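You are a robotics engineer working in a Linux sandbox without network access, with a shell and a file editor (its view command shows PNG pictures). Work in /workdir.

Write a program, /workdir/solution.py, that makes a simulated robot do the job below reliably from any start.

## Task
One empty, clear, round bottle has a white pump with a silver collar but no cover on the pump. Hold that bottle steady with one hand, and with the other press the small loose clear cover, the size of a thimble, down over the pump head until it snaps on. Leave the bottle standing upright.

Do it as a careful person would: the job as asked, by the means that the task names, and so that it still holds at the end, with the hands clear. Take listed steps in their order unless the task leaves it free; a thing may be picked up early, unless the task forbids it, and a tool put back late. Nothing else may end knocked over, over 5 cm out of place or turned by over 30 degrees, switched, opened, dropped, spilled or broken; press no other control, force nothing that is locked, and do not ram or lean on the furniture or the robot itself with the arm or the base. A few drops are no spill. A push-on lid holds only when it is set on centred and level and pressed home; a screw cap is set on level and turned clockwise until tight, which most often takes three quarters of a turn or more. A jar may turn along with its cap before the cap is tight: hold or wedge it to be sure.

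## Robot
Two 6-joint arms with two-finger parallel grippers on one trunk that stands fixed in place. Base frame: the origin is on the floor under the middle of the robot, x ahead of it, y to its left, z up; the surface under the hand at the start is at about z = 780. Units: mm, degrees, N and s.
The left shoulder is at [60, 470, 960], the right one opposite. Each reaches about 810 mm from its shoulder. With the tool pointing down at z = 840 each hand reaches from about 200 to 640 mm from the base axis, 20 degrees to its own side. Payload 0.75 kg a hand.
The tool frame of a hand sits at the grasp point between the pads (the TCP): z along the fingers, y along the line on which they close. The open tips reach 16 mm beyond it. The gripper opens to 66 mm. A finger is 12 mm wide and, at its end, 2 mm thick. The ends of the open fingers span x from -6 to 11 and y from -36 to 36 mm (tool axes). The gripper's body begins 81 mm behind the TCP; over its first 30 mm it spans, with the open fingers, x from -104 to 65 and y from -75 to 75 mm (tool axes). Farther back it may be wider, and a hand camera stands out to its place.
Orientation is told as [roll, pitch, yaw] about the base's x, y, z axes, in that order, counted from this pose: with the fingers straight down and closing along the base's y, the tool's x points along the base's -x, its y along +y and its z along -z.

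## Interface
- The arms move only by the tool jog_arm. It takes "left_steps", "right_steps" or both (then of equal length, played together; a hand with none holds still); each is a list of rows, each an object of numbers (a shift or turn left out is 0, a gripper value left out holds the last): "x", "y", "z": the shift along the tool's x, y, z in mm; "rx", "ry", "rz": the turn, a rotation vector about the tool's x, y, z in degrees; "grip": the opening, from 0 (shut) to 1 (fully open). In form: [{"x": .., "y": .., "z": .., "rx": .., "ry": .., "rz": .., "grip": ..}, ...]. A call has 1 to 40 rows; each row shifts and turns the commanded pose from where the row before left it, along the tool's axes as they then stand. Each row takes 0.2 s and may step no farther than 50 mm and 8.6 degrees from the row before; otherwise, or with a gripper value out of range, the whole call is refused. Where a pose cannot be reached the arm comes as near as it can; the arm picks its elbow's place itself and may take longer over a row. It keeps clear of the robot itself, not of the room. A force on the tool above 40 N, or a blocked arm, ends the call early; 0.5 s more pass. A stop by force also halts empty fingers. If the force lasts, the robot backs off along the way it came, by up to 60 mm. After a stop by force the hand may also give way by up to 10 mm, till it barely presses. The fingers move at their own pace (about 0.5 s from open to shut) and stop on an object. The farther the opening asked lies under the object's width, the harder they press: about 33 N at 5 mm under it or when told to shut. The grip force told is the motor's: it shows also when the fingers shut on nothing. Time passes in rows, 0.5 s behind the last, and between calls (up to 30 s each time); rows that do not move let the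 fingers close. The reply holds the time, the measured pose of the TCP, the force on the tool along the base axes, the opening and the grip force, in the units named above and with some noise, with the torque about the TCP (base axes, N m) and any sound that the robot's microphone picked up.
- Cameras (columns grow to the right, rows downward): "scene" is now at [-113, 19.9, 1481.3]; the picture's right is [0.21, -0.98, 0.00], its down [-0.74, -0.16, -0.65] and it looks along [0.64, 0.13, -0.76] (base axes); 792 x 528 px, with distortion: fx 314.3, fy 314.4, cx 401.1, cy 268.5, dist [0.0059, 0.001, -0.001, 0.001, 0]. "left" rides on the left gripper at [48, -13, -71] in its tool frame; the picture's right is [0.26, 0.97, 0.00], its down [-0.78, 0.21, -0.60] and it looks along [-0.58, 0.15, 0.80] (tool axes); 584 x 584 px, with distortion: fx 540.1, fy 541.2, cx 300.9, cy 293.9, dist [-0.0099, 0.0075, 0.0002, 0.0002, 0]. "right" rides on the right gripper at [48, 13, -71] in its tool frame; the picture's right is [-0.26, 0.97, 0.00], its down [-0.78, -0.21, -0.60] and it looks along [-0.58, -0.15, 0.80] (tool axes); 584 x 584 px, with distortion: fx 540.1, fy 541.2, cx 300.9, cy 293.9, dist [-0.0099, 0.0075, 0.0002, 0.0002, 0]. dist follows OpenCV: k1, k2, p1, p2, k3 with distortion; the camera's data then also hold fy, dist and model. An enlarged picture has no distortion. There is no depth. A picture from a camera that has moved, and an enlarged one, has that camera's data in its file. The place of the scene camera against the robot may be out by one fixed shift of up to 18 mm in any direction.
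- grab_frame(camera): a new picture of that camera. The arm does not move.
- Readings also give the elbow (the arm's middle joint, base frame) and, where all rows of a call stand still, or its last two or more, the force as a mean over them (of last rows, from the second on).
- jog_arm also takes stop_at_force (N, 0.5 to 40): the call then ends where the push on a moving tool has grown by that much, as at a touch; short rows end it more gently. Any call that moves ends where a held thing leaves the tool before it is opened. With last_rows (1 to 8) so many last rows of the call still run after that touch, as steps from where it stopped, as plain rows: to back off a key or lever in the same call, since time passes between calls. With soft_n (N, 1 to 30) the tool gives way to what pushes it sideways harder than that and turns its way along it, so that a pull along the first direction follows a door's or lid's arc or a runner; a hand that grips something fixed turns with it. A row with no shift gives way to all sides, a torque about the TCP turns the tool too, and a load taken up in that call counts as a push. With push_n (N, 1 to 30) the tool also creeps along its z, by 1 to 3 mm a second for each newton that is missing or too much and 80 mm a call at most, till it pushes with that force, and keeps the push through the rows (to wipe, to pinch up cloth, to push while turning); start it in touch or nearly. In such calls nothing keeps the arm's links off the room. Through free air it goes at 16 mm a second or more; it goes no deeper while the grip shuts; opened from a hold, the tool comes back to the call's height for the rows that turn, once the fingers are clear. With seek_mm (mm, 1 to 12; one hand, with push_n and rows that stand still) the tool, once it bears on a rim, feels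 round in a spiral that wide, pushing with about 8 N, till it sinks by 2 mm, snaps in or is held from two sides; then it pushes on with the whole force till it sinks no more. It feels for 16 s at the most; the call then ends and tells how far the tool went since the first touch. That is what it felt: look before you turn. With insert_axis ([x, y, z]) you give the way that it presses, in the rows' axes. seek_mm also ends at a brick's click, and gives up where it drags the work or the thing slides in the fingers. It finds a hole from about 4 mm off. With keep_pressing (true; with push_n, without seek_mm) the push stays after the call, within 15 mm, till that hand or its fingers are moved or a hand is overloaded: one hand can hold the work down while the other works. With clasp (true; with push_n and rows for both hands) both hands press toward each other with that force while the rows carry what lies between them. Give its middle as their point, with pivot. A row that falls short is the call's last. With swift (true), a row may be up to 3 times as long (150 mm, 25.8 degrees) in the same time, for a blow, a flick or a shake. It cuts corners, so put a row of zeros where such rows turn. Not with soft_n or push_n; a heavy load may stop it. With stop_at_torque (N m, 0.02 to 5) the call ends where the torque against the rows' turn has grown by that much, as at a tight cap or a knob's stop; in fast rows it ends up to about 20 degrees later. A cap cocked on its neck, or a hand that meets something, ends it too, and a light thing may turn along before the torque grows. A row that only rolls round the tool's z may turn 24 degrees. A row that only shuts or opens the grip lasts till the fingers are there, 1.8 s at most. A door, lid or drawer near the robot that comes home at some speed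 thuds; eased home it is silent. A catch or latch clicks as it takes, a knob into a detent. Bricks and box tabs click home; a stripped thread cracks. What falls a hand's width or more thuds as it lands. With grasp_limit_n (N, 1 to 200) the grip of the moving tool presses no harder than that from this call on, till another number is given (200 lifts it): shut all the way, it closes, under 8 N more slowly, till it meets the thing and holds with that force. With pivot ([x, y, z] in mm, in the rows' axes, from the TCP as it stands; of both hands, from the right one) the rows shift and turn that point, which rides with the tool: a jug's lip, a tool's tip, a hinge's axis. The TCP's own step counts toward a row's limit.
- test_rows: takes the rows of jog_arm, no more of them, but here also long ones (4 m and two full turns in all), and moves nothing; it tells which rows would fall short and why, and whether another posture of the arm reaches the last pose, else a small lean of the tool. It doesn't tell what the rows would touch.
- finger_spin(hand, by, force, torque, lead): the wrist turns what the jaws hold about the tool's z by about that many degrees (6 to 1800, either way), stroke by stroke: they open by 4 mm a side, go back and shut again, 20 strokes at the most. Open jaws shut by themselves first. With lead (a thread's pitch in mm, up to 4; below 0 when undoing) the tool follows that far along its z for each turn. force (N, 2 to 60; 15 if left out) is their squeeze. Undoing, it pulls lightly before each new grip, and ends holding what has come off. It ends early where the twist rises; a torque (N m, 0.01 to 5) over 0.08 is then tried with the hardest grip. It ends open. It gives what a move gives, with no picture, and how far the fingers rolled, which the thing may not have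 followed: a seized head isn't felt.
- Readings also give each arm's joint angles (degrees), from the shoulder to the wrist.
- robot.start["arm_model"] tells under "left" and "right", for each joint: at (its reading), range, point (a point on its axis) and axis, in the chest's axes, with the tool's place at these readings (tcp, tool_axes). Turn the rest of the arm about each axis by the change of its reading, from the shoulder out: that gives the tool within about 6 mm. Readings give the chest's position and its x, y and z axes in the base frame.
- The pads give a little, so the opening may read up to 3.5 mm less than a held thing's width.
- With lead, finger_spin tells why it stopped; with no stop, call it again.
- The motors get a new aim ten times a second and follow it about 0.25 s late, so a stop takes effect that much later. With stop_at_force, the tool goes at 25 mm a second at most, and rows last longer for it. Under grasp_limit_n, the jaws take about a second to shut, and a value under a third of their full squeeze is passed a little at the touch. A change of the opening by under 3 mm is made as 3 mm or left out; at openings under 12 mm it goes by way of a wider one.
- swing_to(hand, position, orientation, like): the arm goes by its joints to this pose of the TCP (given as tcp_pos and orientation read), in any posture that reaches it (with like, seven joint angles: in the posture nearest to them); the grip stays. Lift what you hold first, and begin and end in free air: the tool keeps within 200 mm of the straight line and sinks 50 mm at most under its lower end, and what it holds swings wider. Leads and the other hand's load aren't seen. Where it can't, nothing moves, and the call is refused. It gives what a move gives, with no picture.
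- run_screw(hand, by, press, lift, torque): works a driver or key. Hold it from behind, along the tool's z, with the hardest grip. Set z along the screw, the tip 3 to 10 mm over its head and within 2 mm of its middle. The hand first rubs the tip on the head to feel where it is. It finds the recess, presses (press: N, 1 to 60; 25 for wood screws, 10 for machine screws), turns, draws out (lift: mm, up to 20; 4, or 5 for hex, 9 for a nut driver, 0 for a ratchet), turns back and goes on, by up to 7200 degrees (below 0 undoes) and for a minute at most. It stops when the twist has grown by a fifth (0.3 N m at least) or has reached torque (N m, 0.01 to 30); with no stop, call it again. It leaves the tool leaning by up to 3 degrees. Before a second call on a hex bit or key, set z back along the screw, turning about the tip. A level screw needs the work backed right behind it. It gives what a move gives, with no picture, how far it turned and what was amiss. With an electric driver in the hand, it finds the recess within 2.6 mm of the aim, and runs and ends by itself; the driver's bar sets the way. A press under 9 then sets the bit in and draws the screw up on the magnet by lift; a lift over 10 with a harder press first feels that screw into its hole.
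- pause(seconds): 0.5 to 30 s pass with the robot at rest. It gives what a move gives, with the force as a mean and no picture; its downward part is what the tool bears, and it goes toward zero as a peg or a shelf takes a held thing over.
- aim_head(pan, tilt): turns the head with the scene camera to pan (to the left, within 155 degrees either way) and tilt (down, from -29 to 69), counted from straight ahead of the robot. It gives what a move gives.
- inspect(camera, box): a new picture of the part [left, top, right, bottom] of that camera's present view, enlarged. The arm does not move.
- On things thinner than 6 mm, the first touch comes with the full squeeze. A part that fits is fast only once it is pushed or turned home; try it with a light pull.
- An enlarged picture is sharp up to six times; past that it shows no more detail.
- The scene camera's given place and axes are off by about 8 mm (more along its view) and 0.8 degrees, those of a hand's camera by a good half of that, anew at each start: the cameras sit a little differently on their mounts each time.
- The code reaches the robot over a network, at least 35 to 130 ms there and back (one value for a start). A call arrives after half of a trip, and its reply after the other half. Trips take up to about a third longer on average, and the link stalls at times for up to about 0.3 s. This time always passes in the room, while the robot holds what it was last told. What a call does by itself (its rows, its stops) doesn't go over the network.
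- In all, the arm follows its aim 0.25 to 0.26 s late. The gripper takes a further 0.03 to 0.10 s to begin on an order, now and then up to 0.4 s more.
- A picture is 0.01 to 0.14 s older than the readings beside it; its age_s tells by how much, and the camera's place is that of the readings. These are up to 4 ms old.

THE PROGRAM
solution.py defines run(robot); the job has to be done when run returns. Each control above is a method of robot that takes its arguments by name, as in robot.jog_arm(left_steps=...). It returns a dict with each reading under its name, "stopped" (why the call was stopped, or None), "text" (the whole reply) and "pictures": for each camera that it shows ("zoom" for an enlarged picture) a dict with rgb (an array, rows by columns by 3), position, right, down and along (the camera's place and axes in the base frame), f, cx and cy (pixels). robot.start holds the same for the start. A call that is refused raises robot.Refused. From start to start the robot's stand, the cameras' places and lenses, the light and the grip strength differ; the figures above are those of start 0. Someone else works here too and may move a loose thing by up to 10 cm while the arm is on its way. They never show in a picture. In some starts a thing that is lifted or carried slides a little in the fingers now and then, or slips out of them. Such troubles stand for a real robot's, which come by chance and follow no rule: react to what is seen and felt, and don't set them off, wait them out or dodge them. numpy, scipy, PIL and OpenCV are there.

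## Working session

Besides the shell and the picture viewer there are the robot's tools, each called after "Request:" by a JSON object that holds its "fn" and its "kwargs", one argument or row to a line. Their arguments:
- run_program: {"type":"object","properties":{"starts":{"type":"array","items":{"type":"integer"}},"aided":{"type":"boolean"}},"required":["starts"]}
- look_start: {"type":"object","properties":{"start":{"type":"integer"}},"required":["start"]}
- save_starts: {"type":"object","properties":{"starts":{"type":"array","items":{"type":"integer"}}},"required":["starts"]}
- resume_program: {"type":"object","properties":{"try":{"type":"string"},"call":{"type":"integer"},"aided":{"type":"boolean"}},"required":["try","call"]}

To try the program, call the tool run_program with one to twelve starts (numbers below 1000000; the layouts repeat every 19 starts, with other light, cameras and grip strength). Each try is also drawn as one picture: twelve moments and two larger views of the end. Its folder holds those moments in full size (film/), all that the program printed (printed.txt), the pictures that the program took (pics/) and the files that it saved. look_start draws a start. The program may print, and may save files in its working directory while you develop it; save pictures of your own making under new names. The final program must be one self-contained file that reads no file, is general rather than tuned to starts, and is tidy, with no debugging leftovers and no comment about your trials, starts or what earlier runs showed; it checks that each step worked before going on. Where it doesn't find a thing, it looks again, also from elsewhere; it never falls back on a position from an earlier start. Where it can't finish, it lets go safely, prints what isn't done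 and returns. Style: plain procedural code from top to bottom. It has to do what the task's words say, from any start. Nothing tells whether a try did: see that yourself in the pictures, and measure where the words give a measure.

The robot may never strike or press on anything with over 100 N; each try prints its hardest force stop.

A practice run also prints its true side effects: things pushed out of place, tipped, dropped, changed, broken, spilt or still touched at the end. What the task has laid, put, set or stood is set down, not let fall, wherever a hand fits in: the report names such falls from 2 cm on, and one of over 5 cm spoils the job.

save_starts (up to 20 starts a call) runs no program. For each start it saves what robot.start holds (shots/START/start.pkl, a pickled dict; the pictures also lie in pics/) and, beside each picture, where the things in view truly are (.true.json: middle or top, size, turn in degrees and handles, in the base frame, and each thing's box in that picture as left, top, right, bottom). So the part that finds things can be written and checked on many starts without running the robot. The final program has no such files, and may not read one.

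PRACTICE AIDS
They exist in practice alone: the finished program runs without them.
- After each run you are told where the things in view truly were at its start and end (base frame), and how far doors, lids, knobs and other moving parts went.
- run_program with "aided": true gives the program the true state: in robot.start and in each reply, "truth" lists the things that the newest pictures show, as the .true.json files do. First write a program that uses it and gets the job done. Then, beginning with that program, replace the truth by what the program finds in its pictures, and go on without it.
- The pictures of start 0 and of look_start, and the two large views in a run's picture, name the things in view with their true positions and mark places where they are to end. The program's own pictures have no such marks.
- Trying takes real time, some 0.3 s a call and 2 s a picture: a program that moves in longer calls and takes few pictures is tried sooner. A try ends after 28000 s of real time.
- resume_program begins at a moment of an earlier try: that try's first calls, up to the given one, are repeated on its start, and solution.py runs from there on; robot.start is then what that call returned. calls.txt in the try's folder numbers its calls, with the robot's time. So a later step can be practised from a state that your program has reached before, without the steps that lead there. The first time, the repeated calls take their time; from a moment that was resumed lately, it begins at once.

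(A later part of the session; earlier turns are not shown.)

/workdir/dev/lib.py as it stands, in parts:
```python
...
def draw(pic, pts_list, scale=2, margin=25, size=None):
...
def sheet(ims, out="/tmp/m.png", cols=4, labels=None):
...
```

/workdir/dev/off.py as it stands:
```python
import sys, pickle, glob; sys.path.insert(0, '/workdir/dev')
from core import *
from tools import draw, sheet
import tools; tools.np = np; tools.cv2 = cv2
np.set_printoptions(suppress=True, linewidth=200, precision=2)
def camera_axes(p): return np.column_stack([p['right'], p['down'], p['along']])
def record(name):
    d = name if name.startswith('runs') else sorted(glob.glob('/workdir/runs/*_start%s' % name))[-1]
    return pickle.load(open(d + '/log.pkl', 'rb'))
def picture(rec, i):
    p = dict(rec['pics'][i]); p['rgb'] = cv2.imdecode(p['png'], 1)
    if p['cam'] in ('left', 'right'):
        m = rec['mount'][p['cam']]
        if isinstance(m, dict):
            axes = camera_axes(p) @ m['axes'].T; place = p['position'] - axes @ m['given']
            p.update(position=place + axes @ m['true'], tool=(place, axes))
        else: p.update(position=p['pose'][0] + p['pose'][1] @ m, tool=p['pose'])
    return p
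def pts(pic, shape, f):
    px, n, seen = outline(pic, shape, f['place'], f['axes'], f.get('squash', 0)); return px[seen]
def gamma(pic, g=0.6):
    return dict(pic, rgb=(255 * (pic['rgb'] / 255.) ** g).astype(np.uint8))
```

Request:
{"fn": "run_program", "kwargs": {
  "starts": [14,22,32,33,34,35,36,37,38,39,40,41],
  "aided": true
}}

```text
start 14: the program ran to its end; ended at 292 s after 185 calls; force stops 0; side effects: none; picture: runs/015_start14/film.png
truly, at the start (base frame, mm): round bottle middle [500.0, -70.0, 843.0], turned -90.0 degrees; treatment pump middle [500.0, -70.0, 853.0], turned -90.0 degrees; clear round bottle pump head middle [500.0, -70.0, 925.0], slid to -0.0 (shut 0.0, open 5.0); overcap middle [340.0, -100.0, 794.0], turned -90.0 degrees; round bottle middle [517.0, 111.0, 799.0], turned 2.0 degrees; overcap middle [627.0, -447.0, 927.0], turned -90.0 degrees; clear lotion sample bottle pump head middle [627.0, -447.0, 929.0], slid to -0.0 (shut 0.0, open 5.0); treatment pump middle [627.0, -447.0, 857.0], turned -90.0 degrees; round bottle middle [555.0, 111.0, 799.0], turned 2.0 degrees; drip tray middle [575.0, -395.0, 791.0], turned -90.0 degrees; round bottle middle [593.0, 112.0, 799.0], turned 1.0 degrees; lotion sample bottle middle [627.0, -447.0, 846.0], turned -90.0 degrees
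truly, at the end (base frame, mm): round bottle middle [501.0, -70.0, 843.0], turned -100.0 degrees; treatment pump middle [501.0, -70.0, 853.0], turned -100.0 degrees; overcap middle [341.0, -102.0, 794.0], turned -89.0 degrees; short treatment pump middle [503.0, 435.0, 848.0], turned -78.0 degrees; clear round bottle pump head middle [501.0, -70.0, 926.0], slid to -0.0 (shut 0.0, open 5.0); square bottle middle [503.0, 435.0, 838.0], turned -78.0 degrees; round bottle middle [517.0, 111.0, 799.0], turned 2.0 degrees; slim bottle middle [595.0, 410.0, 854.0], turned -90.0 degrees; round bottle middle [555.0, 111.0, 799.0], turned 2.0 degrees; overcap middle [627.0, -447.0, 927.0], turned -90.0 degrees; clear lotion sample bottle pump head middle [627.0, -447.0, 929.0], slid to -0.0 (shut 0.0, open 5.0); treatment pump middle [627.0, -447.0, 857.0], turned -90.0 degrees; drip tray middle [575.0, -395.0, 791.0], turned -90.0 degrees; slim bottle middle [585.0, 475.0, 854.0], turned -90.0 degrees; round bottle middle [593.0, 112.0, 799.0], turned 1.0 degrees; brown slim bottle pump head middle [590.0, 545.0, 948.0], slid to -0.0 (shut 0.0, open 5.0)
truly, parts that move: clear round bottle pump head slides from 0 (shut) to 5 (open) mm: -0 at the start, -0 to -0 on the way, -0 at the end; clear lotion sample bottle pump head slides from 0 (shut) to 5 (open) mm: -0 at the start, -0 to -0 on the way, -0 at the end; brown slim bottle pump head slides from 0 (shut) to 5 (open) mm: -0 at the start, -0 to -0 on the way, -0 at the end
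  UNSURE pic 17 do_job/bring_over PUMP 0.0
bring_over FAILED call 43
  UNSURE pic 26 do_job/bring_over PUMP 0.53
bring_over FAILED call 69
  UNSURE pic 35 do_job/bring_over PUMP 0.0
bring_over FAILED call 95
  UNSURE pic 44 do_job/bring_over PUMP 0.0
bring_over FAILED call 120
  UNSURE pic 53 do_job/bring_over PUMP 0.0
bring_over FAILED call 146
  UNSURE pic 62 do_job/bring_over PUMP 0.0
bring_over FAILED call 172
  MOVED cap [344. -99. 828.] -> [ 341. -102.  794.] tilt 1 call 181
Not done: the cover could not be set on the pump
END [ 341. -102.  794.] 0 [501. -70. 853.] 0 calls 185 pics 63

start 22: the program ran to its end; ended at 165 s after 112 calls; force stops 1, the hardest at 45 N; side effects: none; picture: runs/015_start22/film.png
truly, at the start (base frame, mm): round bottle middle [550.0, -70.0, 843.0], turned -90.0 degrees; treatment pump middle [550.0, -70.0, 853.0], turned -90.0 degrees; clear round bottle pump head middle [550.0, -70.0, 925.0], slid to -0.0 (shut 0.0, open 5.0); overcap middle [390.0, -100.0, 794.0], turned -90.0 degrees; round bottle middle [567.0, 111.0, 799.0], turned 2.0 degrees; round bottle middle [605.0, 111.0, 799.0], turned 2.0 degrees; round bottle middle [643.0, 112.0, 799.0], turned 1.0 degrees
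truly, at the end (base frame, mm): round bottle middle [553.0, -69.0, 843.0], turned -90.0 degrees; treatment pump middle [553.0, -69.0, 853.0], turned -90.0 degrees; short treatment pump middle [553.0, 435.0, 848.0], turned -78.0 degrees; overcap middle [553.0, -69.0, 923.0], turned -63.0 degrees; clear round bottle pump head middle [553.0, -69.0, 925.0], slid to -0.0 (shut 0.0, open 5.0); square bottle middle [553.0, 435.0, 838.0], turned -78.0 degrees; round bottle middle [567.0, 111.0, 799.0], turned 2.0 degrees; round bottle middle [605.0, 111.0, 799.0], turned 2.0 degrees; slim bottle middle [645.0, 410.0, 854.0], turned -90.0 degrees; clear lotion sample bottle pump head middle [677.0, -447.0, 929.0], slid to -0.0 (shut 0.0, open 5.0); drip tray middle [625.0, -395.0, 791.0], turned -90.0 degrees; slim bottle middle [635.0, 475.0, 854.0], turned -90.0 degrees; treatment pump middle [677.0, -447.0, 857.0], turned -90.0 degrees; overcap middle [640.0, 545.0, 946.0], turned -90.0 degrees; round bottle middle [643.0, 112.0, 799.0], turned 1.0 degrees; brown slim bottle pump head middle [640.0, 545.0, 948.0], slid to -0.0 (shut 0.0, open 5.0)
truly, parts that move: clear round bottle pump head slides from 0 (shut) to 5 (open) mm: -0 at the start, -0 to -0 on the way, -0 at the end; clear square bottle pump head slides from 0 (shut) to 5 (open) mm: -0 at the start, -0 to -0 on the way, -0 at the end; brown slim bottle pump head slides from 0 (shut) to 5 (open) mm: -0 at the start, -0 to -0 on the way, -0 at the end; clear lotion sample bottle pump head slides from 0 (shut) to 5 (open) mm: -0 at the start, -0 to -0 on the way, -0 at the end
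  UNSURE pic 16 do_job/bring_over PUMP 0.42
SLID [ 0.3  0.2 -3.5] 2.1 pic 16
bring_over FAILED call 42
pressed 5 True
  CALL 105 let_go/withdraw/command/jog STOP stopped in row 2 (left hand): the force on the tool passed its limit at 45 N (the readings are from after the stop); the commanded pose is now the measured one []
Done: the cover is on and the bottle stands.
END [553. -69. 923.] 0 [553. -69. 853.] 0 calls 112 pics 33

start 32: the program ran to its end; ended at 121 s after 84 calls; force stops 0; side effects: none; picture: runs/015_start32/film.png
truly, at the start (base frame, mm): round bottle middle [500.0, -20.0, 843.0], turned -90.0 degrees; treatment pump middle [500.0, -20.0, 853.0], turned -90.0 degrees; clear round bottle pump head middle [500.0, -20.0, 925.0], slid to -0.0 (shut 0.0, open 5.0); overcap middle [340.0, -50.0, 794.0], turned -90.0 degrees; round bottle middle [517.0, 161.0, 799.0], turned 2.0 degrees; round bottle middle [555.0, 161.0, 799.0], turned 2.0 degrees; round bottle middle [593.0, 162.0, 799.0], turned 1.0 degrees
truly, at the end (base frame, mm): round bottle middle [502.0, -22.0, 843.0], turned -90.0 degrees; treatment pump middle [502.0, -22.0, 853.0], turned -90.0 degrees; short treatment pump middle [503.0, 485.0, 848.0], turned -78.0 degrees; overcap middle [502.0, -22.0, 924.0], turned -63.0 degrees; clear round bottle pump head middle [502.0, -22.0, 925.0], slid to -0.0 (shut 0.0, open 5.0); round bottle middle [517.0, 161.0, 799.0], turned 2.0 degrees; overcap middle [627.0, -397.0, 927.0], turned -90.0 degrees; clear lotion sample bottle pump head middle [627.0, -397.0, 929.0], slid to -0.0 (shut 0.0, open 5.0); square bottle middle [503.0, 485.0, 838.0], turned -78.0 degrees; round bottle middle [555.0, 161.0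, 799.0], turned 2.0 degrees; treatment pump middle [627.0, -397.0, 857.0], turned -90.0 degrees; drip tray middle [575.0, -345.0, 791.0], turned -90.0 degrees; round bottle middle [593.0, 162.0, 799.0], turned 1.0 degrees; lotion sample bottle middle [627.0, -397.0, 846.0], turned -90.0 degrees; slim bottle middle [595.0, 460.0, 854.0], turned -90.0 degrees; round bottle middle [630.0, 164.0, 799.0], turned -179.0 degrees
truly, parts that move: clear round bottle pump head slides from 0 (shut) to 5 (open) mm: -0 at the start, -0 to -0 on the way, -0 at the end; clear square bottle pump head slides from 0 (shut) to 5 (open) mm: -0 at the start, -0 to -0 on the way, -0 at the end; clear lotion sample bottle pump head slides from 0 (shut) to 5 (open) mm: -0 at the start, -0 to -0 on the way, -0 at the end
pressed 6 True
Done: the cover is on and the bottle stands.
END [502. -22. 924.] 0 [502. -22. 853.] 0 calls 84 pics 25

start 33: the program ran to its end; ended at 301 s after 187 calls; force stops 0; side effects: none; picture: runs/015_start33/film.png
truly, at the start (base frame, mm): round bottle middle [500.0, -70.0, 843.0], turned -90.0 degrees; treatment pump middle [500.0, -70.0, 853.0], turned -90.0 degrees; clear round bottle pump head middle [500.0, -70.0, 925.0], slid to -0.0 (shut 0.0, open 5.0); overcap middle [340.0, -100.0, 794.0], turned -90.0 degrees; round bottle middle [517.0, 111.0, 799.0], turned 2.0 degrees; round bottle middle [555.0, 111.0, 799.0], turned 2.0 degrees; round bottle middle [593.0, 112.0, 799.0], turned 1.0 degrees; round bottle middle [630.0, 114.0, 799.0], turned -179.0 degrees; clear lotion sample bottle pump head middle [627.0, -447.0, 929.0], slid to -0.0 (shut 0.0, open 5.0); treatment pump middle [627.0, -447.0, 857.0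], turned -90.0 degrees; drip tray middle [575.0, -395.0, 791.0], turned -90.0 degrees; lotion sample bottle middle [627.0, -447.0, 846.0], turned -90.0 degrees; overcap middle [503.0, 435.0, 914.0], turned -78.0 degrees; clear square bottle pump head middle [503.0, 435.0, 916.0], slid to -0.0 (shut 0.0, open 5.0); short treatment pump middle [503.0, 435.0, 848.0], turned -78.0 degrees
truly, at the end (base frame, mm): round bottle middle [508.0, -66.0, 843.0], turned -87.0 degrees; treatment pump middle [508.0, -66.0, 853.0], turned -87.0 degrees; overcap middle [341.0, -99.0, 794.0], turned -86.0 degrees; clear round bottle pump head middle [508.0, -66.0, 925.0], slid to -0.0 (shut 0.0, open 5.0); square bottle middle [503.0, 435.0, 838.0], turned -78.0 degrees; round bottle middle [517.0, 111.0, 799.0], turned 2.0 degrees; round bottle middle [555.0, 111.0, 799.0], turned 2.0 degrees; slim bottle middle [595.0, 410.0, 854.0], turned -90.0 degrees; overcap middle [627.0, -447.0, 927.0], turned -90.0 degrees; clear lotion sample bottle pump head middle [627.0, -447.0, 929.0], slid to -0.0 (shut 0.0, open 5.0); treatment pump middle [627.0, -447.0, 857.0], turned -90.0 degrees; drip tray middle [575.0, -395.0, 791.0], turned -90.0 degrees; slim bottle middle [585.0, 475.0, 854.0], turned -90.0 degrees; round bottle middle [593.0, 112.0, 799.0], turned 1.0 degrees; brown slim bottle pump head middle [590.0, 545.0, 948.0], slid to -0.0 (shut 0.0, open 5.0); lotion sample bottle middle [627.0, -447.0, 846.0], turned -90.0 degrees
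truly, parts that move: clear round bottle pump head slides from 0 (shut) to 5 (open) mm: -0 at the start, -0 to -0 on the way, -0 at the end; clear lotion sample bottle pump head slides from 0 (shut) to 5 (open) mm: -0 at the start, -0 to -0 on the way, -0 at the end; clear square bottle pump head slides from 0 (shut) to 5 (open) mm: -0 at the start, -0 to -0 on the way, -0 at the end; brown slim bottle pump head slides from 0 (shut) to 5 (open) mm: -0 at the start, -0 to -0 on the way, -0 at the end
  UNSURE pic 17 do_job/bring_over PUMP 0.0
bring_over FAILED call 46
  UNSURE pic 26 do_job/bring_over PUMP 0.0
bring_over FAILED call 71
  UNSURE pic 35 do_job/bring_over PUMP 0.0
bring_over FAILED call 96
  UNSURE pic 44 do_job/bring_over PUMP 0.0
bring_over FAILED call 122
  UNSURE pic 53 do_job/bring_over PUMP 0.0
bring_over FAILED call 147
  UNSURE pic 62 do_job/bring_over PUMP 0.0
bring_over FAILED call 174
  MOVED cap [343. -98. 828.] -> [340. -99. 795.] tilt 1 call 183
Not done: the cover could not be set on the pump
END [341. -99. 794.] 0 [508. -66. 853.] 0 calls 187 pics 63

start 34: the program ran to its end; ended at 177 s after 120 calls; force stops 0; side effects: none; picture: runs/015_start34/film.png
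truly, at the start (base frame, mm): round bottle middle [500.0, -20.0, 843.0], turned -90.0 degrees; treatment pump middle [500.0, -20.0, 853.0], turned -90.0 degrees; clear round bottle pump head middle [500.0, -20.0, 925.0], slid to -0.0 (shut 0.0, open 5.0); overcap middle [340.0, -50.0, 794.0], turned -90.0 degrees; round bottle middle [517.0, 161.0, 799.0], turned 2.0 degrees; round bottle middle [555.0, 161.0, 799.0], turned 2.0 degrees; round bottle middle [593.0, 162.0, 799.0], turned 1.0 degrees; round bottle middle [630.0, 164.0, 799.0], turned -179.0 degrees; drip tray middle [575.0, -345.0, 791.0], turned -90.0 degrees; treatment pump middle [627.0, -397.0, 857.0], turned -90.0 degrees; overcap middle [503.0, 485.0, 914.0], turned -78.0 degrees; clear square bottle pump head middle [503.0, 485.0, 916.0], slid to -0.0 (shut 0.0, open 5.0); short treatment pump middle [503.0, 485.0, 848.0], turned -78.0 degrees; lotion sample bottle middle [627.0, -397.0, 846.0], turned -90.0 degrees; square bottle middle [503.0, 485.0, 838.0], turned -78.0 degrees
truly, at the end (base frame, mm): round bottle middle [501.0, -17.0, 843.0], turned -84.0 degrees; treatment pump middle [501.0, -17.0, 853.0], turned -84.0 degrees; overcap middle [501.0, -17.0, 923.0], turned -63.0 degrees; clear round bottle pump head middle [501.0, -17.0, 925.0], slid to -0.0 (shut 0.0, open 5.0); round bottle middle [517.0, 161.0, 799.0], turned 2.0 degrees; overcap middle [627.0, -397.0, 927.0], turned -90.0 degrees; clear lotion sample bottle pump head middle [627.0, -397.0, 929.0], slid to -0.0 (shut 0.0, open 5.0); round bottle middle [555.0, 161.0, 799.0], turned 2.0 degrees; square bottle middle [503.0, 485.0, 838.0], turned -78.0 degrees; treatment pump middle [627.0, -397.0, 857.0],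 turned -90.0 degrees; drip tray middle [575.0, -345.0, 791.0], turned -90.0 degrees; round bottle middle [593.0, 162.0, 799.0], turned 1.0 degrees; lotion sample bottle middle [627.0, -397.0, 846.0], turned -90.0 degrees; slim bottle middle [595.0, 460.0, 854.0], turned -90.0 degrees; round bottle middle [630.0, 164.0, 799.0], turned -179.0 degrees
truly, parts that move: clear round bottle pump head slides from 0 (shut) to 5 (open) mm: -0 at the start, -0 to -0 on the way, -0 at the end; clear square bottle pump head slides from 0 (shut) to 5 (open) mm: -0 at the start, -0 to -0 on the way, -0 at the end; clear lotion sample bottle pump head slides from 0 (shut) to 5 (open) mm: -0 at the start, -0 to -0 on the way, -0 at the end
  UNSURE pic 12 do_job/hold_bottle/close_in BOTTLE 0.61
hold_bottle FAILED call 31
  UNSURE pic 16 do_job/hold_bottle/close_in BOTTLE 0.6
hold_bottle FAILED call 43
pressed 4 True
Done: the cover is on and the bottle stands.
END [501. -17. 923.] 0 [501. -17. 853.] 0 calls 120 pics 37

start 35: the program ran to its end; ended at 163 s after 121 calls; force stops 1, the hardest at 47 N; side effects: none; picture: runs/015_start35/film.png
truly, at the start (base frame, mm): round bottle middle [500.0, -70.0, 843.0], turned -90.0 degrees; treatment pump middle [500.0, -70.0, 853.0], turned -90.0 degrees; clear round bottle pump head middle [500.0, -70.0, 925.0], slid to -0.0 (shut 0.0, open 5.0); overcap middle [340.0, -100.0, 794.0], turned -90.0 degrees; round bottle middle [517.0, 111.0, 799.0], turned 2.0 degrees; round bottle middle [555.0, 111.0, 799.0], turned 2.0 degrees; round bottle middle [593.0, 112.0, 799.0], turned 1.0 degrees
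truly, at the end (base frame, mm): round bottle middle [500.0, -70.0, 843.0], turned -89.0 degrees; treatment pump middle [500.0, -70.0, 853.0], turned -89.0 degrees; overcap middle [500.0, -69.0, 924.0], turned -68.0 degrees; clear round bottle pump head middle [500.0, -70.0, 925.0], slid to -0.0 (shut 0.0, open 5.0); square bottle middle [503.0, 435.0, 838.0], turned -78.0 degrees; round bottle middle [517.0, 111.0, 799.0], turned 2.0 degrees; round bottle middle [555.0, 111.0, 799.0], turned 2.0 degrees; slim bottle middle [595.0, 410.0, 854.0], turned -90.0 degrees; drip tray middle [575.0, -395.0, 791.0], turned -90.0 degrees; round bottle middle [593.0, 112.0, 799.0], turned 1.0 degrees; overcap middle [590.0, 545.0, 946.0], turned -90.0 degrees; brown slim bottle pump head middle [590.0, 545.0, 948.0], slid to -0.0 (shut 0.0, open 5.0); medium treatment pump middle [590.0, 545.0, 864.0], turned -90.0 degrees; lotion sample bottle middle [627.0, -447.0, 846.0], turned -90.0 degrees; round bottle middle [630.0, 114.0, 799.0], turned -179.0 degrees
truly, parts that move: clear round bottle pump head slides from 0 (shut) to 5 (open) mm: -0 at the start, -0 to -0 on the way, -0 at the end; brown slim bottle pump head slides from 0 (shut) to 5 (open) mm: -0 at the start, -0 to -0 on the way, -0 at the end; clear square bottle pump head slides from 0 (shut) to 5 (open) mm: -0 at the start, -0 to -0 on the way, -0 at the end
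SLID [ 0.5 -0.1 -2.5] 0.7 pic 17
pressed 4 True
  CALL 112 let_go/withdraw/command/jog STOP stopped in row 2 (left hand): the force on the tool passed its limit at 47 N (the readings are from after the stop) (hand on the other arm); the commanded pose is now the measured one []
Done: the cover is on and the bottle stands.
END [500. -69. 924.] 0 [500. -70. 853.] 0 calls 121 pics 34

start 36: the program ran to its end; ended at 156 s after 116 calls; force stops 0; side effects: none; picture: runs/015_start36/film.png
truly, at the start (base frame, mm): round bottle middle [500.0, -70.0, 843.0], turned -90.0 degrees; treatment pump middle [500.0, -70.0, 853.0], turned -90.0 degrees; clear round bottle pump head middle [500.0, -70.0, 925.0], slid to -0.0 (shut 0.0, open 5.0); round bottle middle [517.0, 111.0, 799.0], turned 2.0 degrees; overcap middle [340.0, -100.0, 794.0], turned -90.0 degrees; round bottle middle [555.0, 111.0, 799.0], turned 2.0 degrees; round bottle middle [593.0, 112.0, 799.0], turned 1.0 degrees; round bottle middle [630.0, 114.0, 799.0], turned -179.0 degrees; overcap middle [503.0, 435.0, 914.0], turned -78.0 degrees; clear square bottle pump head middle [503.0, 435.0, 916.0], slid to -0.0 (shut 0.0, open 5.0); short treatment pump middle [503.0, 435.0, 848.0], turned -78.0 degrees; square bottle middle [503.0, 435.0, 838.0], turned -78.0 degrees; slim bottle middle [595.0, 410.0, 854.0], turned -90.0 degrees
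truly, at the end (base frame, mm): round bottle middle [502.0, -68.0, 843.0], turned -88.0 degrees; treatment pump middle [502.0, -68.0, 853.0], turned -88.0 degrees; overcap middle [502.0, -68.0, 923.0], turned -63.0 degrees; clear round bottle pump head middle [502.0, -68.0, 925.0], slid to -0.0 (shut 0.0, open 5.0); square bottle middle [503.0, 435.0, 838.0], turned -78.0 degrees; round bottle middle [517.0, 111.0, 799.0], turned 2.0 degrees; round bottle middle [555.0, 111.0, 799.0], turned 2.0 degrees; slim bottle middle [595.0, 410.0, 854.0], turned -90.0 degrees; overcap middle [627.0, -447.0, 927.0], turned -90.0 degrees; clear lotion sample bottle pump head middle [627.0, -447.0, 929.0], slid to -0.0 (shut 0.0, open 5.0); treatment pump middle [627.0, -447.0, 857.0], turned -90.0 degrees; drip tray middle [575.0, -395.0, 791.0], turned -90.0 degrees; slim bottle middle [585.0, 475.0, 854.0], turned -90.0 degrees; round bottle middle [593.0, 112.0, 799.0], turned 1.0 degrees; overcap middle [590.0, 545.0, 946.0], turned -90.0 degrees; brown slim bottle pump head middle [590.0, 545.0, 948.0], slid to -0.0 (shut 0.0, open 5.0)
truly, parts that move: clear round bottle pump head slides from 0 (shut) to 5 (open) mm: -0 at the start, -0 to -0 on the way, -0 at the end; clear square bottle pump head slides from 0 (shut) to 5 (open) mm: -0 at the start, -0 to -0 on the way, -0 at the end; clear lotion sample bottle pump head slides from 0 (shut) to 5 (open) mm: -0 at the start, -0 to -0 on the way, -0 at the end; brown slim bottle pump head slides from 0 (shut) to 5 (open) mm: -0 at the start, -0 to -0 on the way, -0 at the end
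  UNSURE pic 31 do_job/snap_on/see_seat PUMP 0.64
pressed 2 True
Done: the cover is on and the bottle stands.
END [502. -68. 923.] 0 [502. -68. 853.] 0 calls 116 pics 35

start 37: the program ran to its end; ended at 156 s after 108 calls; force stops 0; side effects: none; picture: runs/015_start37/film.png
truly, at the start (base frame, mm): round bottle middle [500.0, -70.0, 843.0], turned -90.0 degrees; treatment pump middle [500.0, -70.0, 853.0], turned -90.0 degrees; clear round bottle pump head middle [500.0, -70.0, 925.0], slid to -0.0 (shut 0.0, open 5.0); overcap middle [340.0, -100.0, 794.0], turned -90.0 degrees; round bottle middle [517.0, 111.0, 799.0], turned 2.0 degrees; round bottle middle [555.0, 111.0, 799.0], turned 2.0 degrees; round bottle middle [593.0, 112.0, 799.0], turned 1.0 degrees; round bottle middle [630.0, 114.0, 799.0], turned -179.0 degrees; drip tray middle [575.0, -395.0, 791.0], turned -90.0 degrees; lotion sample bottle middle [627.0, -447.0, 846.0], turned -90.0 degrees; clear square bottle pump head middle [503.0, 435.0, 916.0], slid to -0.0 (shut 0.0, open 5.0); short treatment pump middle [503.0, 435.0, 848.0], turned -78.0 degrees; square bottle middle [503.0, 435.0, 838.0], turned -78.0 degrees
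truly, at the end (base frame, mm): round bottle middle [502.0, -70.0, 843.0], turned -91.0 degrees; treatment pump middle [502.0, -70.0, 853.0], turned -91.0 degrees; overcap middle [502.0, -70.0, 923.0], turned -64.0 degrees; clear round bottle pump head middle [502.0, -70.0, 925.0], slid to -0.0 (shut 0.0, open 5.0); short treatment pump middle [503.0, 435.0, 848.0], turned -78.0 degrees; square bottle middle [503.0, 435.0, 838.0], turned -78.0 degrees; round bottle middle [517.0, 111.0, 799.0], turned 2.0 degrees; slim bottle middle [595.0, 410.0, 854.0], turned -90.0 degrees; round bottle middle [555.0, 111.0, 799.0], turned 2.0 degrees; overcap middle [627.0, -447.0, 927.0], turned -90.0 degrees; clear lotion sample bottle pump head middle [627.0, -447.0, 929.0], slid to -0.0 (shut 0.0, open 5.0); treatment pump middle [627.0, -447.0, 857.0], turned -90.0 degrees; drip tray middle [575.0, -395.0, 791.0], turned -90.0 degrees; slim bottle middle [585.0, 475.0, 854.0], turned -90.0 degrees; round bottle middle [593.0, 112.0, 799.0], turned 1.0 degrees; brown slim bottle pump head middle [590.0, 545.0, 948.0], slid to -0.0 (shut 0.0, open 5.0)
truly, parts that move: clear round bottle pump head slides from 0 (shut) to 5 (open) mm: -0 at the start, -0 to -0 on the way, -0 at the end; clear square bottle pump head slides from 0 (shut) to 5 (open) mm: -0 at the start, -0 to -0 on the way, -0 at the end; brown slim bottle pump head slides from 0 (shut) to 5 (open) mm: -0 at the start, -0 to -0 on the way, -0 at the end; clear lotion sample bottle pump head slides from 0 (shut) to 5 (open) mm: -0 at the start, -0 to -0 on the way, -0 at the end
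SLID [ 1.  -0.1 -7.8] 2.6 pic 16
pressed 5 True
Done: the cover is on and the bottle stands.
END [502. -70. 923.] 0 [502. -70. 853.] 0 calls 108 pics 32

start 38: the program ran to its end; ended at 131 s after 87 calls; force stops 0; side effects: none; picture: runs/015_start38/film.png
truly, at the start (base frame, mm): round bottle middle [550.0, -70.0, 843.0], turned -90.0 degrees; treatment pump middle [550.0, -70.0, 853.0], turned -90.0 degrees; clear round bottle pump head middle [550.0, -70.0, 925.0], slid to -0.0 (shut 0.0, open 5.0); overcap middle [390.0, -100.0, 794.0], turned -90.0 degrees; round bottle middle [567.0, 111.0, 799.0], turned 2.0 degrees; round bottle middle [605.0, 111.0, 799.0], turned 2.0 degrees; round bottle middle [643.0, 112.0, 799.0], turned 1.0 degrees; round bottle middle [680.0, 114.0, 799.0], turned -179.0 degrees; overcap middle [677.0, -447.0, 927.0], turned -90.0 degrees; clear lotion sample bottle pump head middle [677.0, -447.0, 929.0], slid to -0.0 (shut 0.0, open 5.0); treatment pump middle [677.0, -447.0, 857.0], turned -90.0 degrees; drip tray middle [625.0, -395.0, 791.0], turned -90.0 degrees
truly, at the end (base frame, mm): round bottle middle [550.0, -69.0, 843.0], turned -93.0 degrees; treatment pump middle [550.0, -69.0, 853.0], turned -93.0 degrees; overcap middle [550.0, -69.0, 924.0], turned -64.0 degrees; short treatment pump middle [553.0, 435.0, 848.0], turned -78.0 degrees; clear round bottle pump head middle [550.0, -69.0, 925.0], slid to -0.0 (shut 0.0, open 5.0); square bottle middle [553.0, 435.0, 838.0], turned -78.0 degrees; round bottle middle [567.0, 111.0, 799.0], turned 2.0 degrees; round bottle middle [605.0, 111.0, 799.0], turned 2.0 degrees; slim bottle middle [645.0, 410.0, 854.0], turned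 -90.0 degrees; drip tray middle [625.0, -395.0, 791.0], turned -90.0 degrees; treatment pump middle [677.0, -447.0, 857.0], turned -90.0 degrees; round bottle middle [643.0, 112.0, 799.0], turned 1.0 degrees; overcap middle [640.0, 545.0, 946.0], turned -90.0 degrees; brown slim bottle pump head middle [640.0, 545.0, 948.0], slid to -0.0 (shut 0.0, open 5.0)
truly, parts that move: clear round bottle pump head slides from 0 (shut) to 5 (open) mm: -0 at the start, -0 to -0 on the way, -0 at the end; clear lotion sample bottle pump head slides from 0 (shut) to 5 (open) mm: -0 at the start, -0 to -0 on the way, -0 at the end; brown slim bottle pump head slides from 0 (shut) to 5 (open) mm: -0 at the start, -0 to -0 on the way, -0 at the end
pressed 4 True
Done: the cover is on and the bottle stands.
END [550. -69. 924.] 0 [550. -69. 853.] 0 calls 87 pics 25

start 39: the program ran to its end; ended at 159 s after 115 calls; force stops 0; side effects: none; picture: runs/015_start39/film.png
truly, at the start (base frame, mm): round bottle middle [500.0, -20.0, 843.0], turned -90.0 degrees; treatment pump middle [500.0, -20.0, 853.0], turned -90.0 degrees; clear round bottle pump head middle [500.0, -20.0, 925.0], slid to -0.0 (shut 0.0, open 5.0); overcap middle [340.0, -50.0, 794.0], turned -90.0 degrees; round bottle middle [517.0, 161.0, 799.0], turned 2.0 degrees; round bottle middle [555.0, 161.0, 799.0], turned 2.0 degrees; overcap middle [627.0, -397.0, 927.0], turned -90.0 degrees; clear lotion sample bottle pump head middle [627.0, -397.0, 929.0], slid to -0.0 (shut 0.0, open 5.0); round bottle middle [593.0, 162.0, 799.0], turned 1.0 degrees; treatment pump middle [627.0, -397.0, 857.0], turned -90.0 degrees; drip tray middle [575.0, -345.0, 791.0], turned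 -90.0 degrees; lotion sample bottle middle [627.0, -397.0, 846.0], turned -90.0 degrees; round bottle middle [630.0, 164.0, 799.0], turned -179.0 degrees; overcap middle [503.0, 485.0, 914.0], turned -78.0 degrees; clear square bottle pump head middle [503.0, 485.0, 916.0], slid to -0.0 (shut 0.0, open 5.0); short treatment pump middle [503.0, 485.0, 848.0], turned -78.0 degrees
truly, at the end (base frame, mm): round bottle middle [500.0, -18.0, 843.0], turned -89.0 degrees; treatment pump middle [500.0, -18.0, 853.0], turned -89.0 degrees; overcap middle [500.0, -18.0, 923.0], turned -65.0 degrees; clear round bottle pump head middle [501.0, -18.0, 925.0], slid to -0.0 (shut 0.0, open 5.0); round bottle middle [517.0, 161.0, 799.0], turned 2.0 degrees; square bottle middle [503.0, 485.0, 838.0], turned -78.0 degrees; overcap middle [627.0, -397.0, 927.0], turned -90.0 degrees; clear lotion sample bottle pump head middle [627.0, -397.0, 929.0], slid to -0.0 (shut 0.0, open 5.0); round bottle middle [555.0, 161.0, 799.0], turned 2.0 degrees; treatment pump middle [627.0, -397.0, 857.0], turned -90.0 degrees; drip tray middle [575.0, -345.0, 791.0], turned -90.0 degrees; round bottle middle [593.0, 162.0, 799.0], turned 1.0 degrees; slim bottle middle [595.0, 460.0, 854.0], turned -90.0 degrees; lotion sample bottle middle [627.0, -397.0, 846.0], turned -90.0 degrees; round bottle middle [630.0, 164.0, 799.0], turned -179.0 degrees; overcap middle [590.0, 595.0, 946.0], turned -90.0 degrees
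truly, parts that move: clear round bottle pump head slides from 0 (shut) to 5 (open) mm: -0 at the start, -0 to -0 on the way, -0 at the end; clear lotion sample bottle pump head slides from 0 (shut) to 5 (open) mm: -0 at the start, -0 to -0 on the way, -0 at the end; clear square bottle pump head slides from 0 (shut) to 5 (open) mm: -0 at the start, -0 to -0 on the way, -0 at the end; brown slim bottle pump head slides from 0 (shut) to 5 (open) mm: -0 at the start, -0 to -0 on the way, -0 at the end; scale tare key slides from 0 (shut) to 2 (open) mm: -0 at the start, -0 to -0 on the way, -0 at the end
pressed 4 True
Done: the cover is on and the bottle stands.
END [500. -18. 923.] 0 [500. -18. 853.] 0 calls 115 pics 32

start 40: the program ran to its end; ended at 134 s after 95 calls; force stops 0; side effects: none; picture: runs/015_start40/film.png
truly, at the start (base frame, mm): round bottle middle [500.0, -70.0, 843.0], turned -90.0 degrees; treatment pump middle [500.0, -70.0, 853.0], turned -90.0 degrees; clear round bottle pump head middle [500.0, -70.0, 925.0], slid to -0.0 (shut 0.0, open 5.0); overcap middle [340.0, -100.0, 794.0], turned -90.0 degrees; overcap middle [627.0, -447.0, 927.0], turned -90.0 degrees; clear lotion sample bottle pump head middle [627.0, -447.0, 929.0], slid to -0.0 (shut 0.0, open 5.0); treatment pump middle [627.0, -447.0, 857.0], turned -90.0 degrees; drip tray middle [575.0, -395.0, 791.0], turned -90.0 degrees; lotion sample bottle middle [627.0, -447.0, 846.0], turned -90.0 degrees; round bottle middle [517.0, 111.0, 799.0], turned 2.0 degrees; round bottle middle [555.0, 111.0, 799.0], turned 2.0 degrees; round bottle middle [593.0, 112.0, 799.0], turned 1.0 degrees; small beaker middle [615.0, -575.0, 808.0], turned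 -105.0 degrees
truly, at the end (base frame, mm): round bottle middle [500.0, -70.0, 843.0], turned -90.0 degrees; treatment pump middle [500.0, -70.0, 853.0], turned -90.0 degrees; overcap middle [500.0, -70.0, 923.0], turned -65.0 degrees; clear round bottle pump head middle [500.0, -70.0, 925.0], slid to -0.0 (shut 0.0, open 5.0); square bottle middle [503.0, 435.0, 838.0], turned -78.0 degrees; round bottle middle [517.0, 111.0, 799.0], turned 2.0 degrees; slim bottle middle [595.0, 410.0, 854.0], turned -90.0 degrees; round bottle middle [555.0, 111.0, 799.0], turned 2.0 degrees; overcap middle [627.0, -447.0, 927.0], turned -90.0 degrees; treatment pump middle [627.0, -447.0, 857.0], turned -90.0 degrees; drip tray middle [575.0, -395.0, 791.0], turned -90.0 degrees; slim bottle middle [585.0, 475.0, 854.0], turned -90.0 degrees; round bottle middle [593.0, 112.0, 799.0], turned 1.0 degrees; overcap middle [590.0, 545.0, 946.0], turned -90.0 degrees; brown slim bottle pump head middle [590.0, 545.0, 948.0], slid to -0.0 (shut 0.0, open 5.0); lotion sample bottle middle [627.0, -447.0, 846.0], turned -90.0 degrees
truly, parts that move: clear round bottle pump head slides from 0 (shut) to 5 (open) mm: -0 at the start, -0 to -0 on the way, -0 at the end; clear lotion sample bottle pump head slides from 0 (shut) to 5 (open) mm: -0 at the start, -0 to -0 on the way, -0 at the end; clear square bottle pump head slides from 0 (shut) to 5 (open) mm: -0 at the start, -0 to -0 on the way, -0 at the end; brown slim bottle pump head slides from 0 (shut) to 5 (open) mm: -0 at the start, -0 to -0 on the way, -0 at the end
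  UNSURE pic 15 do_job/bring_over PUMP 0.46
pressed 3 True
Done: the cover is on and the bottle stands.
END [500. -70. 923.] 0 [500. -70. 853.] 0 calls 95 pics 29

start 41: the program ran to its end; ended at 127 s after 93 calls; force stops 0; side effects: none; picture: runs/015_start41/film.png
truly, at the start (base frame, mm): round bottle middle [550.0, -70.0, 843.0], turned -90.0 degrees; treatment pump middle [550.0, -70.0, 853.0], turned -90.0 degrees; clear round bottle pump head middle [550.0, -70.0, 925.0], slid to -0.0 (shut 0.0, open 5.0); overcap middle [390.0, -100.0, 794.0], turned -90.0 degrees; round bottle middle [567.0, 111.0, 799.0], turned 2.0 degrees; overcap middle [677.0, -447.0, 927.0], turned -90.0 degrees; clear lotion sample bottle pump head middle [677.0, -447.0, 929.0], slid to -0.0 (shut 0.0, open 5.0); drip tray middle [625.0, -395.0, 791.0], turned -90.0 degrees; treatment pump middle [677.0, -447.0, 857.0], turned -90.0 degrees; round bottle middle [605.0, 111.0, 799.0], turned 2.0 degrees; lotion sample bottle middle [677.0, -447.0, 846.0], turned -90.0 degrees
truly, at the end (base frame, mm): round bottle middle [550.0, -70.0, 843.0], turned -90.0 degrees; treatment pump middle [550.0, -70.0, 853.0], turned -90.0 degrees; short treatment pump middle [553.0, 435.0, 848.0], turned -78.0 degrees; overcap middle [550.0, -70.0, 923.0], turned -62.0 degrees; clear round bottle pump head middle [550.0, -70.0, 925.0], slid to -0.0 (shut 0.0, open 5.0); square bottle middle [553.0, 435.0, 838.0], turned -78.0 degrees; round bottle middle [567.0, 111.0, 799.0], turned 2.0 degrees; round bottle middle [605.0, 111.0, 799.0], turned 2.0 degrees; slim bottle middle [645.0, 410.0, 854.0], turned -90.0 degrees; drip tray middle [625.0, -395.0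, 791.0], turned -90.0 degrees; treatment pump middle [677.0, -447.0, 857.0], turned -90.0 degrees; slim bottle middle [635.0, 475.0, 854.0], turned -90.0 degrees; overcap middle [640.0, 545.0, 946.0], turned -90.0 degrees; brown slim bottle pump head middle [640.0, 545.0, 948.0], slid to -0.0 (shut 0.0, open 5.0); round bottle middle [643.0, 112.0, 799.0], turned 1.0 degrees
truly, parts that move: clear round bottle pump head slides from 0 (shut) to 5 (open) mm: -0 at the start, -0 to -0 on the way, -0 at the end; clear lotion sample bottle pump head slides from 0 (shut) to 5 (open) mm: -0 at the start, -0 to -0 on the way, -0 at the end; clear square bottle pump head slides from 0 (shut) to 5 (open) mm: -0 at the start, -0 to -0 on the way, -0 at the end; brown slim bottle pump head slides from 0 (shut) to 5 (open) mm: -0 at the start, -0 to -0 on the way, -0 at the end
SLID [-0.8  0.1 -1.7] 0.8 pic 16
SLID [ 0.1 -0.1 -1.9] 0.5 pic 19
  UNSURE pic 24 do_job/lower_cover PUMP 0.68
pressed 3 True
Done: the cover is on and the bottle stands.
END [550. -70. 923.] 0 [550. -70. 853.] 0 calls 93 pics 28
```

```bash
cd /workdir; cat > dev/showfit.py <<'E'
import sys; sys.path.insert(0,'/workdir/dev')
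from off import *
import core
ims=[];lab=[]
for a in sys.argv[1:]:
    s,ii=a.split(':'); rec=record(s)
    for i in map(int,ii.split(',')):
        p=picture(rec,i); L=[(np.array([[0,0],[583,583]]),(0,0,0))]
        for f in rec['fits']:
            if f[0]==i: L+=[(pts(p,getattr(core,f[1]),f[5]),(255,0,0)),(pts(p,getattr(core,f[1]),f[2]),(0,255,0))]
        ims.append(draw(gamma(p,0.8),L,scale=0.7,margin=0)); lab.append((s,i))
sheet(ims,cols=4,labels=lab)
E
python3 dev/showfit.py 14:15,16,17 22:15,16 33:15,16,17 40:15 34:12,16 36:31; grep -n "bring_over\|steer" runs/015_start14/trace.txt | sed -n 8,24p;  grep -n "bring_over\|steer" runs/015_start33/trace.txt | sed -n 8,18p
```

```text
37:  pic 15 do_job/bring_over PUMP: [500.1 -77.2 936.5] lean [ 4.4 -5. ] sq 0.000 score 0.82 q 0.90
39:      steer miss [ 0.4 -1.2  1.5] [ 0.3 -0.3 -0.2] call 40
40:  pic 16 do_job/bring_over PUMP: [504.1 -76.8 938.4] lean [ 4.5 -4.5] sq 0.000 score 0.73 q 0.89
41:  pic 16 do_job/bring_over/see_held/see_held NEAR_COVER: [ 478.6 -104.1  950.9] lean [ 4.1 -5.6] sq 0.047 score 0.56 q 0.69
44:      steer miss [0.5 0.2 0.1] [-0.4  0.1  0.1] call 42
45:  pic 17 do_job/bring_over PUMP: [503.4 -73.4 937.1] lean [ 3.2 -3. ] sq 0.000 score 0.26 q 0.00
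46:  UNSURE pic 17 do_job/bring_over PUMP 0.0
47:  pic 17 do_job/bring_over/see_held/see_held NEAR_COVER: [504.8 -77.5 948.2] lean [ 3.8 -5.8] sq 0.047 score 0.62 q 0.68
49:bring_over FAILED call 43
55:      steer miss [-1.3 -1.8 -1.4] [-0.1  0.2 -0.6] call 56
57:      steer miss [ 1.  -0.5  0.1] [ 0.3  0.  -0.4] call 58
59:      steer miss [-0.9  1.1  1.3] [ 0.  -0.1  0.2] call 60
64:  pic 24 do_job/bring_over PUMP: [500.6 -77.5 935.8] lean [ 4.8 -4.8] sq 0.000 score 0.84 q 0.94
66:      steer miss [ 0.2 -2.2 -1.7] [ 0.2 -0.1 -0.1] call 66
67:  pic 25 do_job/bring_over PUMP: [504.3 -77.  938.4] lean [ 4.7 -4.2] sq 0.000 score 0.72 q 0.87
68:  pic 25 do_job/bring_over/see_held/see_held NEAR_COVER: [ 479.7 -103.5  953.3] lean [ 4.4 -5.6] sq 0.046 score 0.58 q 0.74
71:      steer miss [ 0.5 -1.6  2.1] [-0.3 -0.1 -0.3] call 68
35:  pic 15 do_job/bring_over PUMP: [501.2 -74.9 936.4] lean [ 4.1 -4.7] sq -0.000 score 0.77 q 0.83
37:      steer miss [ 0.7 -0.3  0.9] [ 0.4 -0.5 -0.1] call 43
38:  pic 16 do_job/bring_over PUMP: [504.4 -75.9 938.2] lean [ 3.9 -4.8] sq -0.000 score 0.71 q 0.82
39:  pic 16 do_job/bring_over/see_held/see_held NEAR_COVER: [ 478.5 -102.2  951.2] lean [ 4.2 -4.6] sq 0.051 score 0.72 q 0.71
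42:      steer miss [-1.2  0.4  0.5] [-0.   0.1 -0. ] call 45
43:  pic 17 do_job/bring_over PUMP: [504.9 -71.8 936.3] lean [ 2.6 -3.3] sq -0.000 score 0.27 q 0.00
44:  UNSURE pic 17 do_job/bring_over PUMP 0.0
45:  pic 17 do_job/bring_over/see_held/see_held NEAR_COVER: [506.7 -77.  947.5] lean [ 3.4 -5. ] sq 0.050 score 0.70 q 0.71
47:bring_over FAILED call 46
53:      steer miss [ 0.5 -0.6 -1.4] [ 0.6  0.2 -0.2] call 59
55:      steer miss [ 1.3  0.8 -0.1] [-0.1  0.2  0.1] call 61
```

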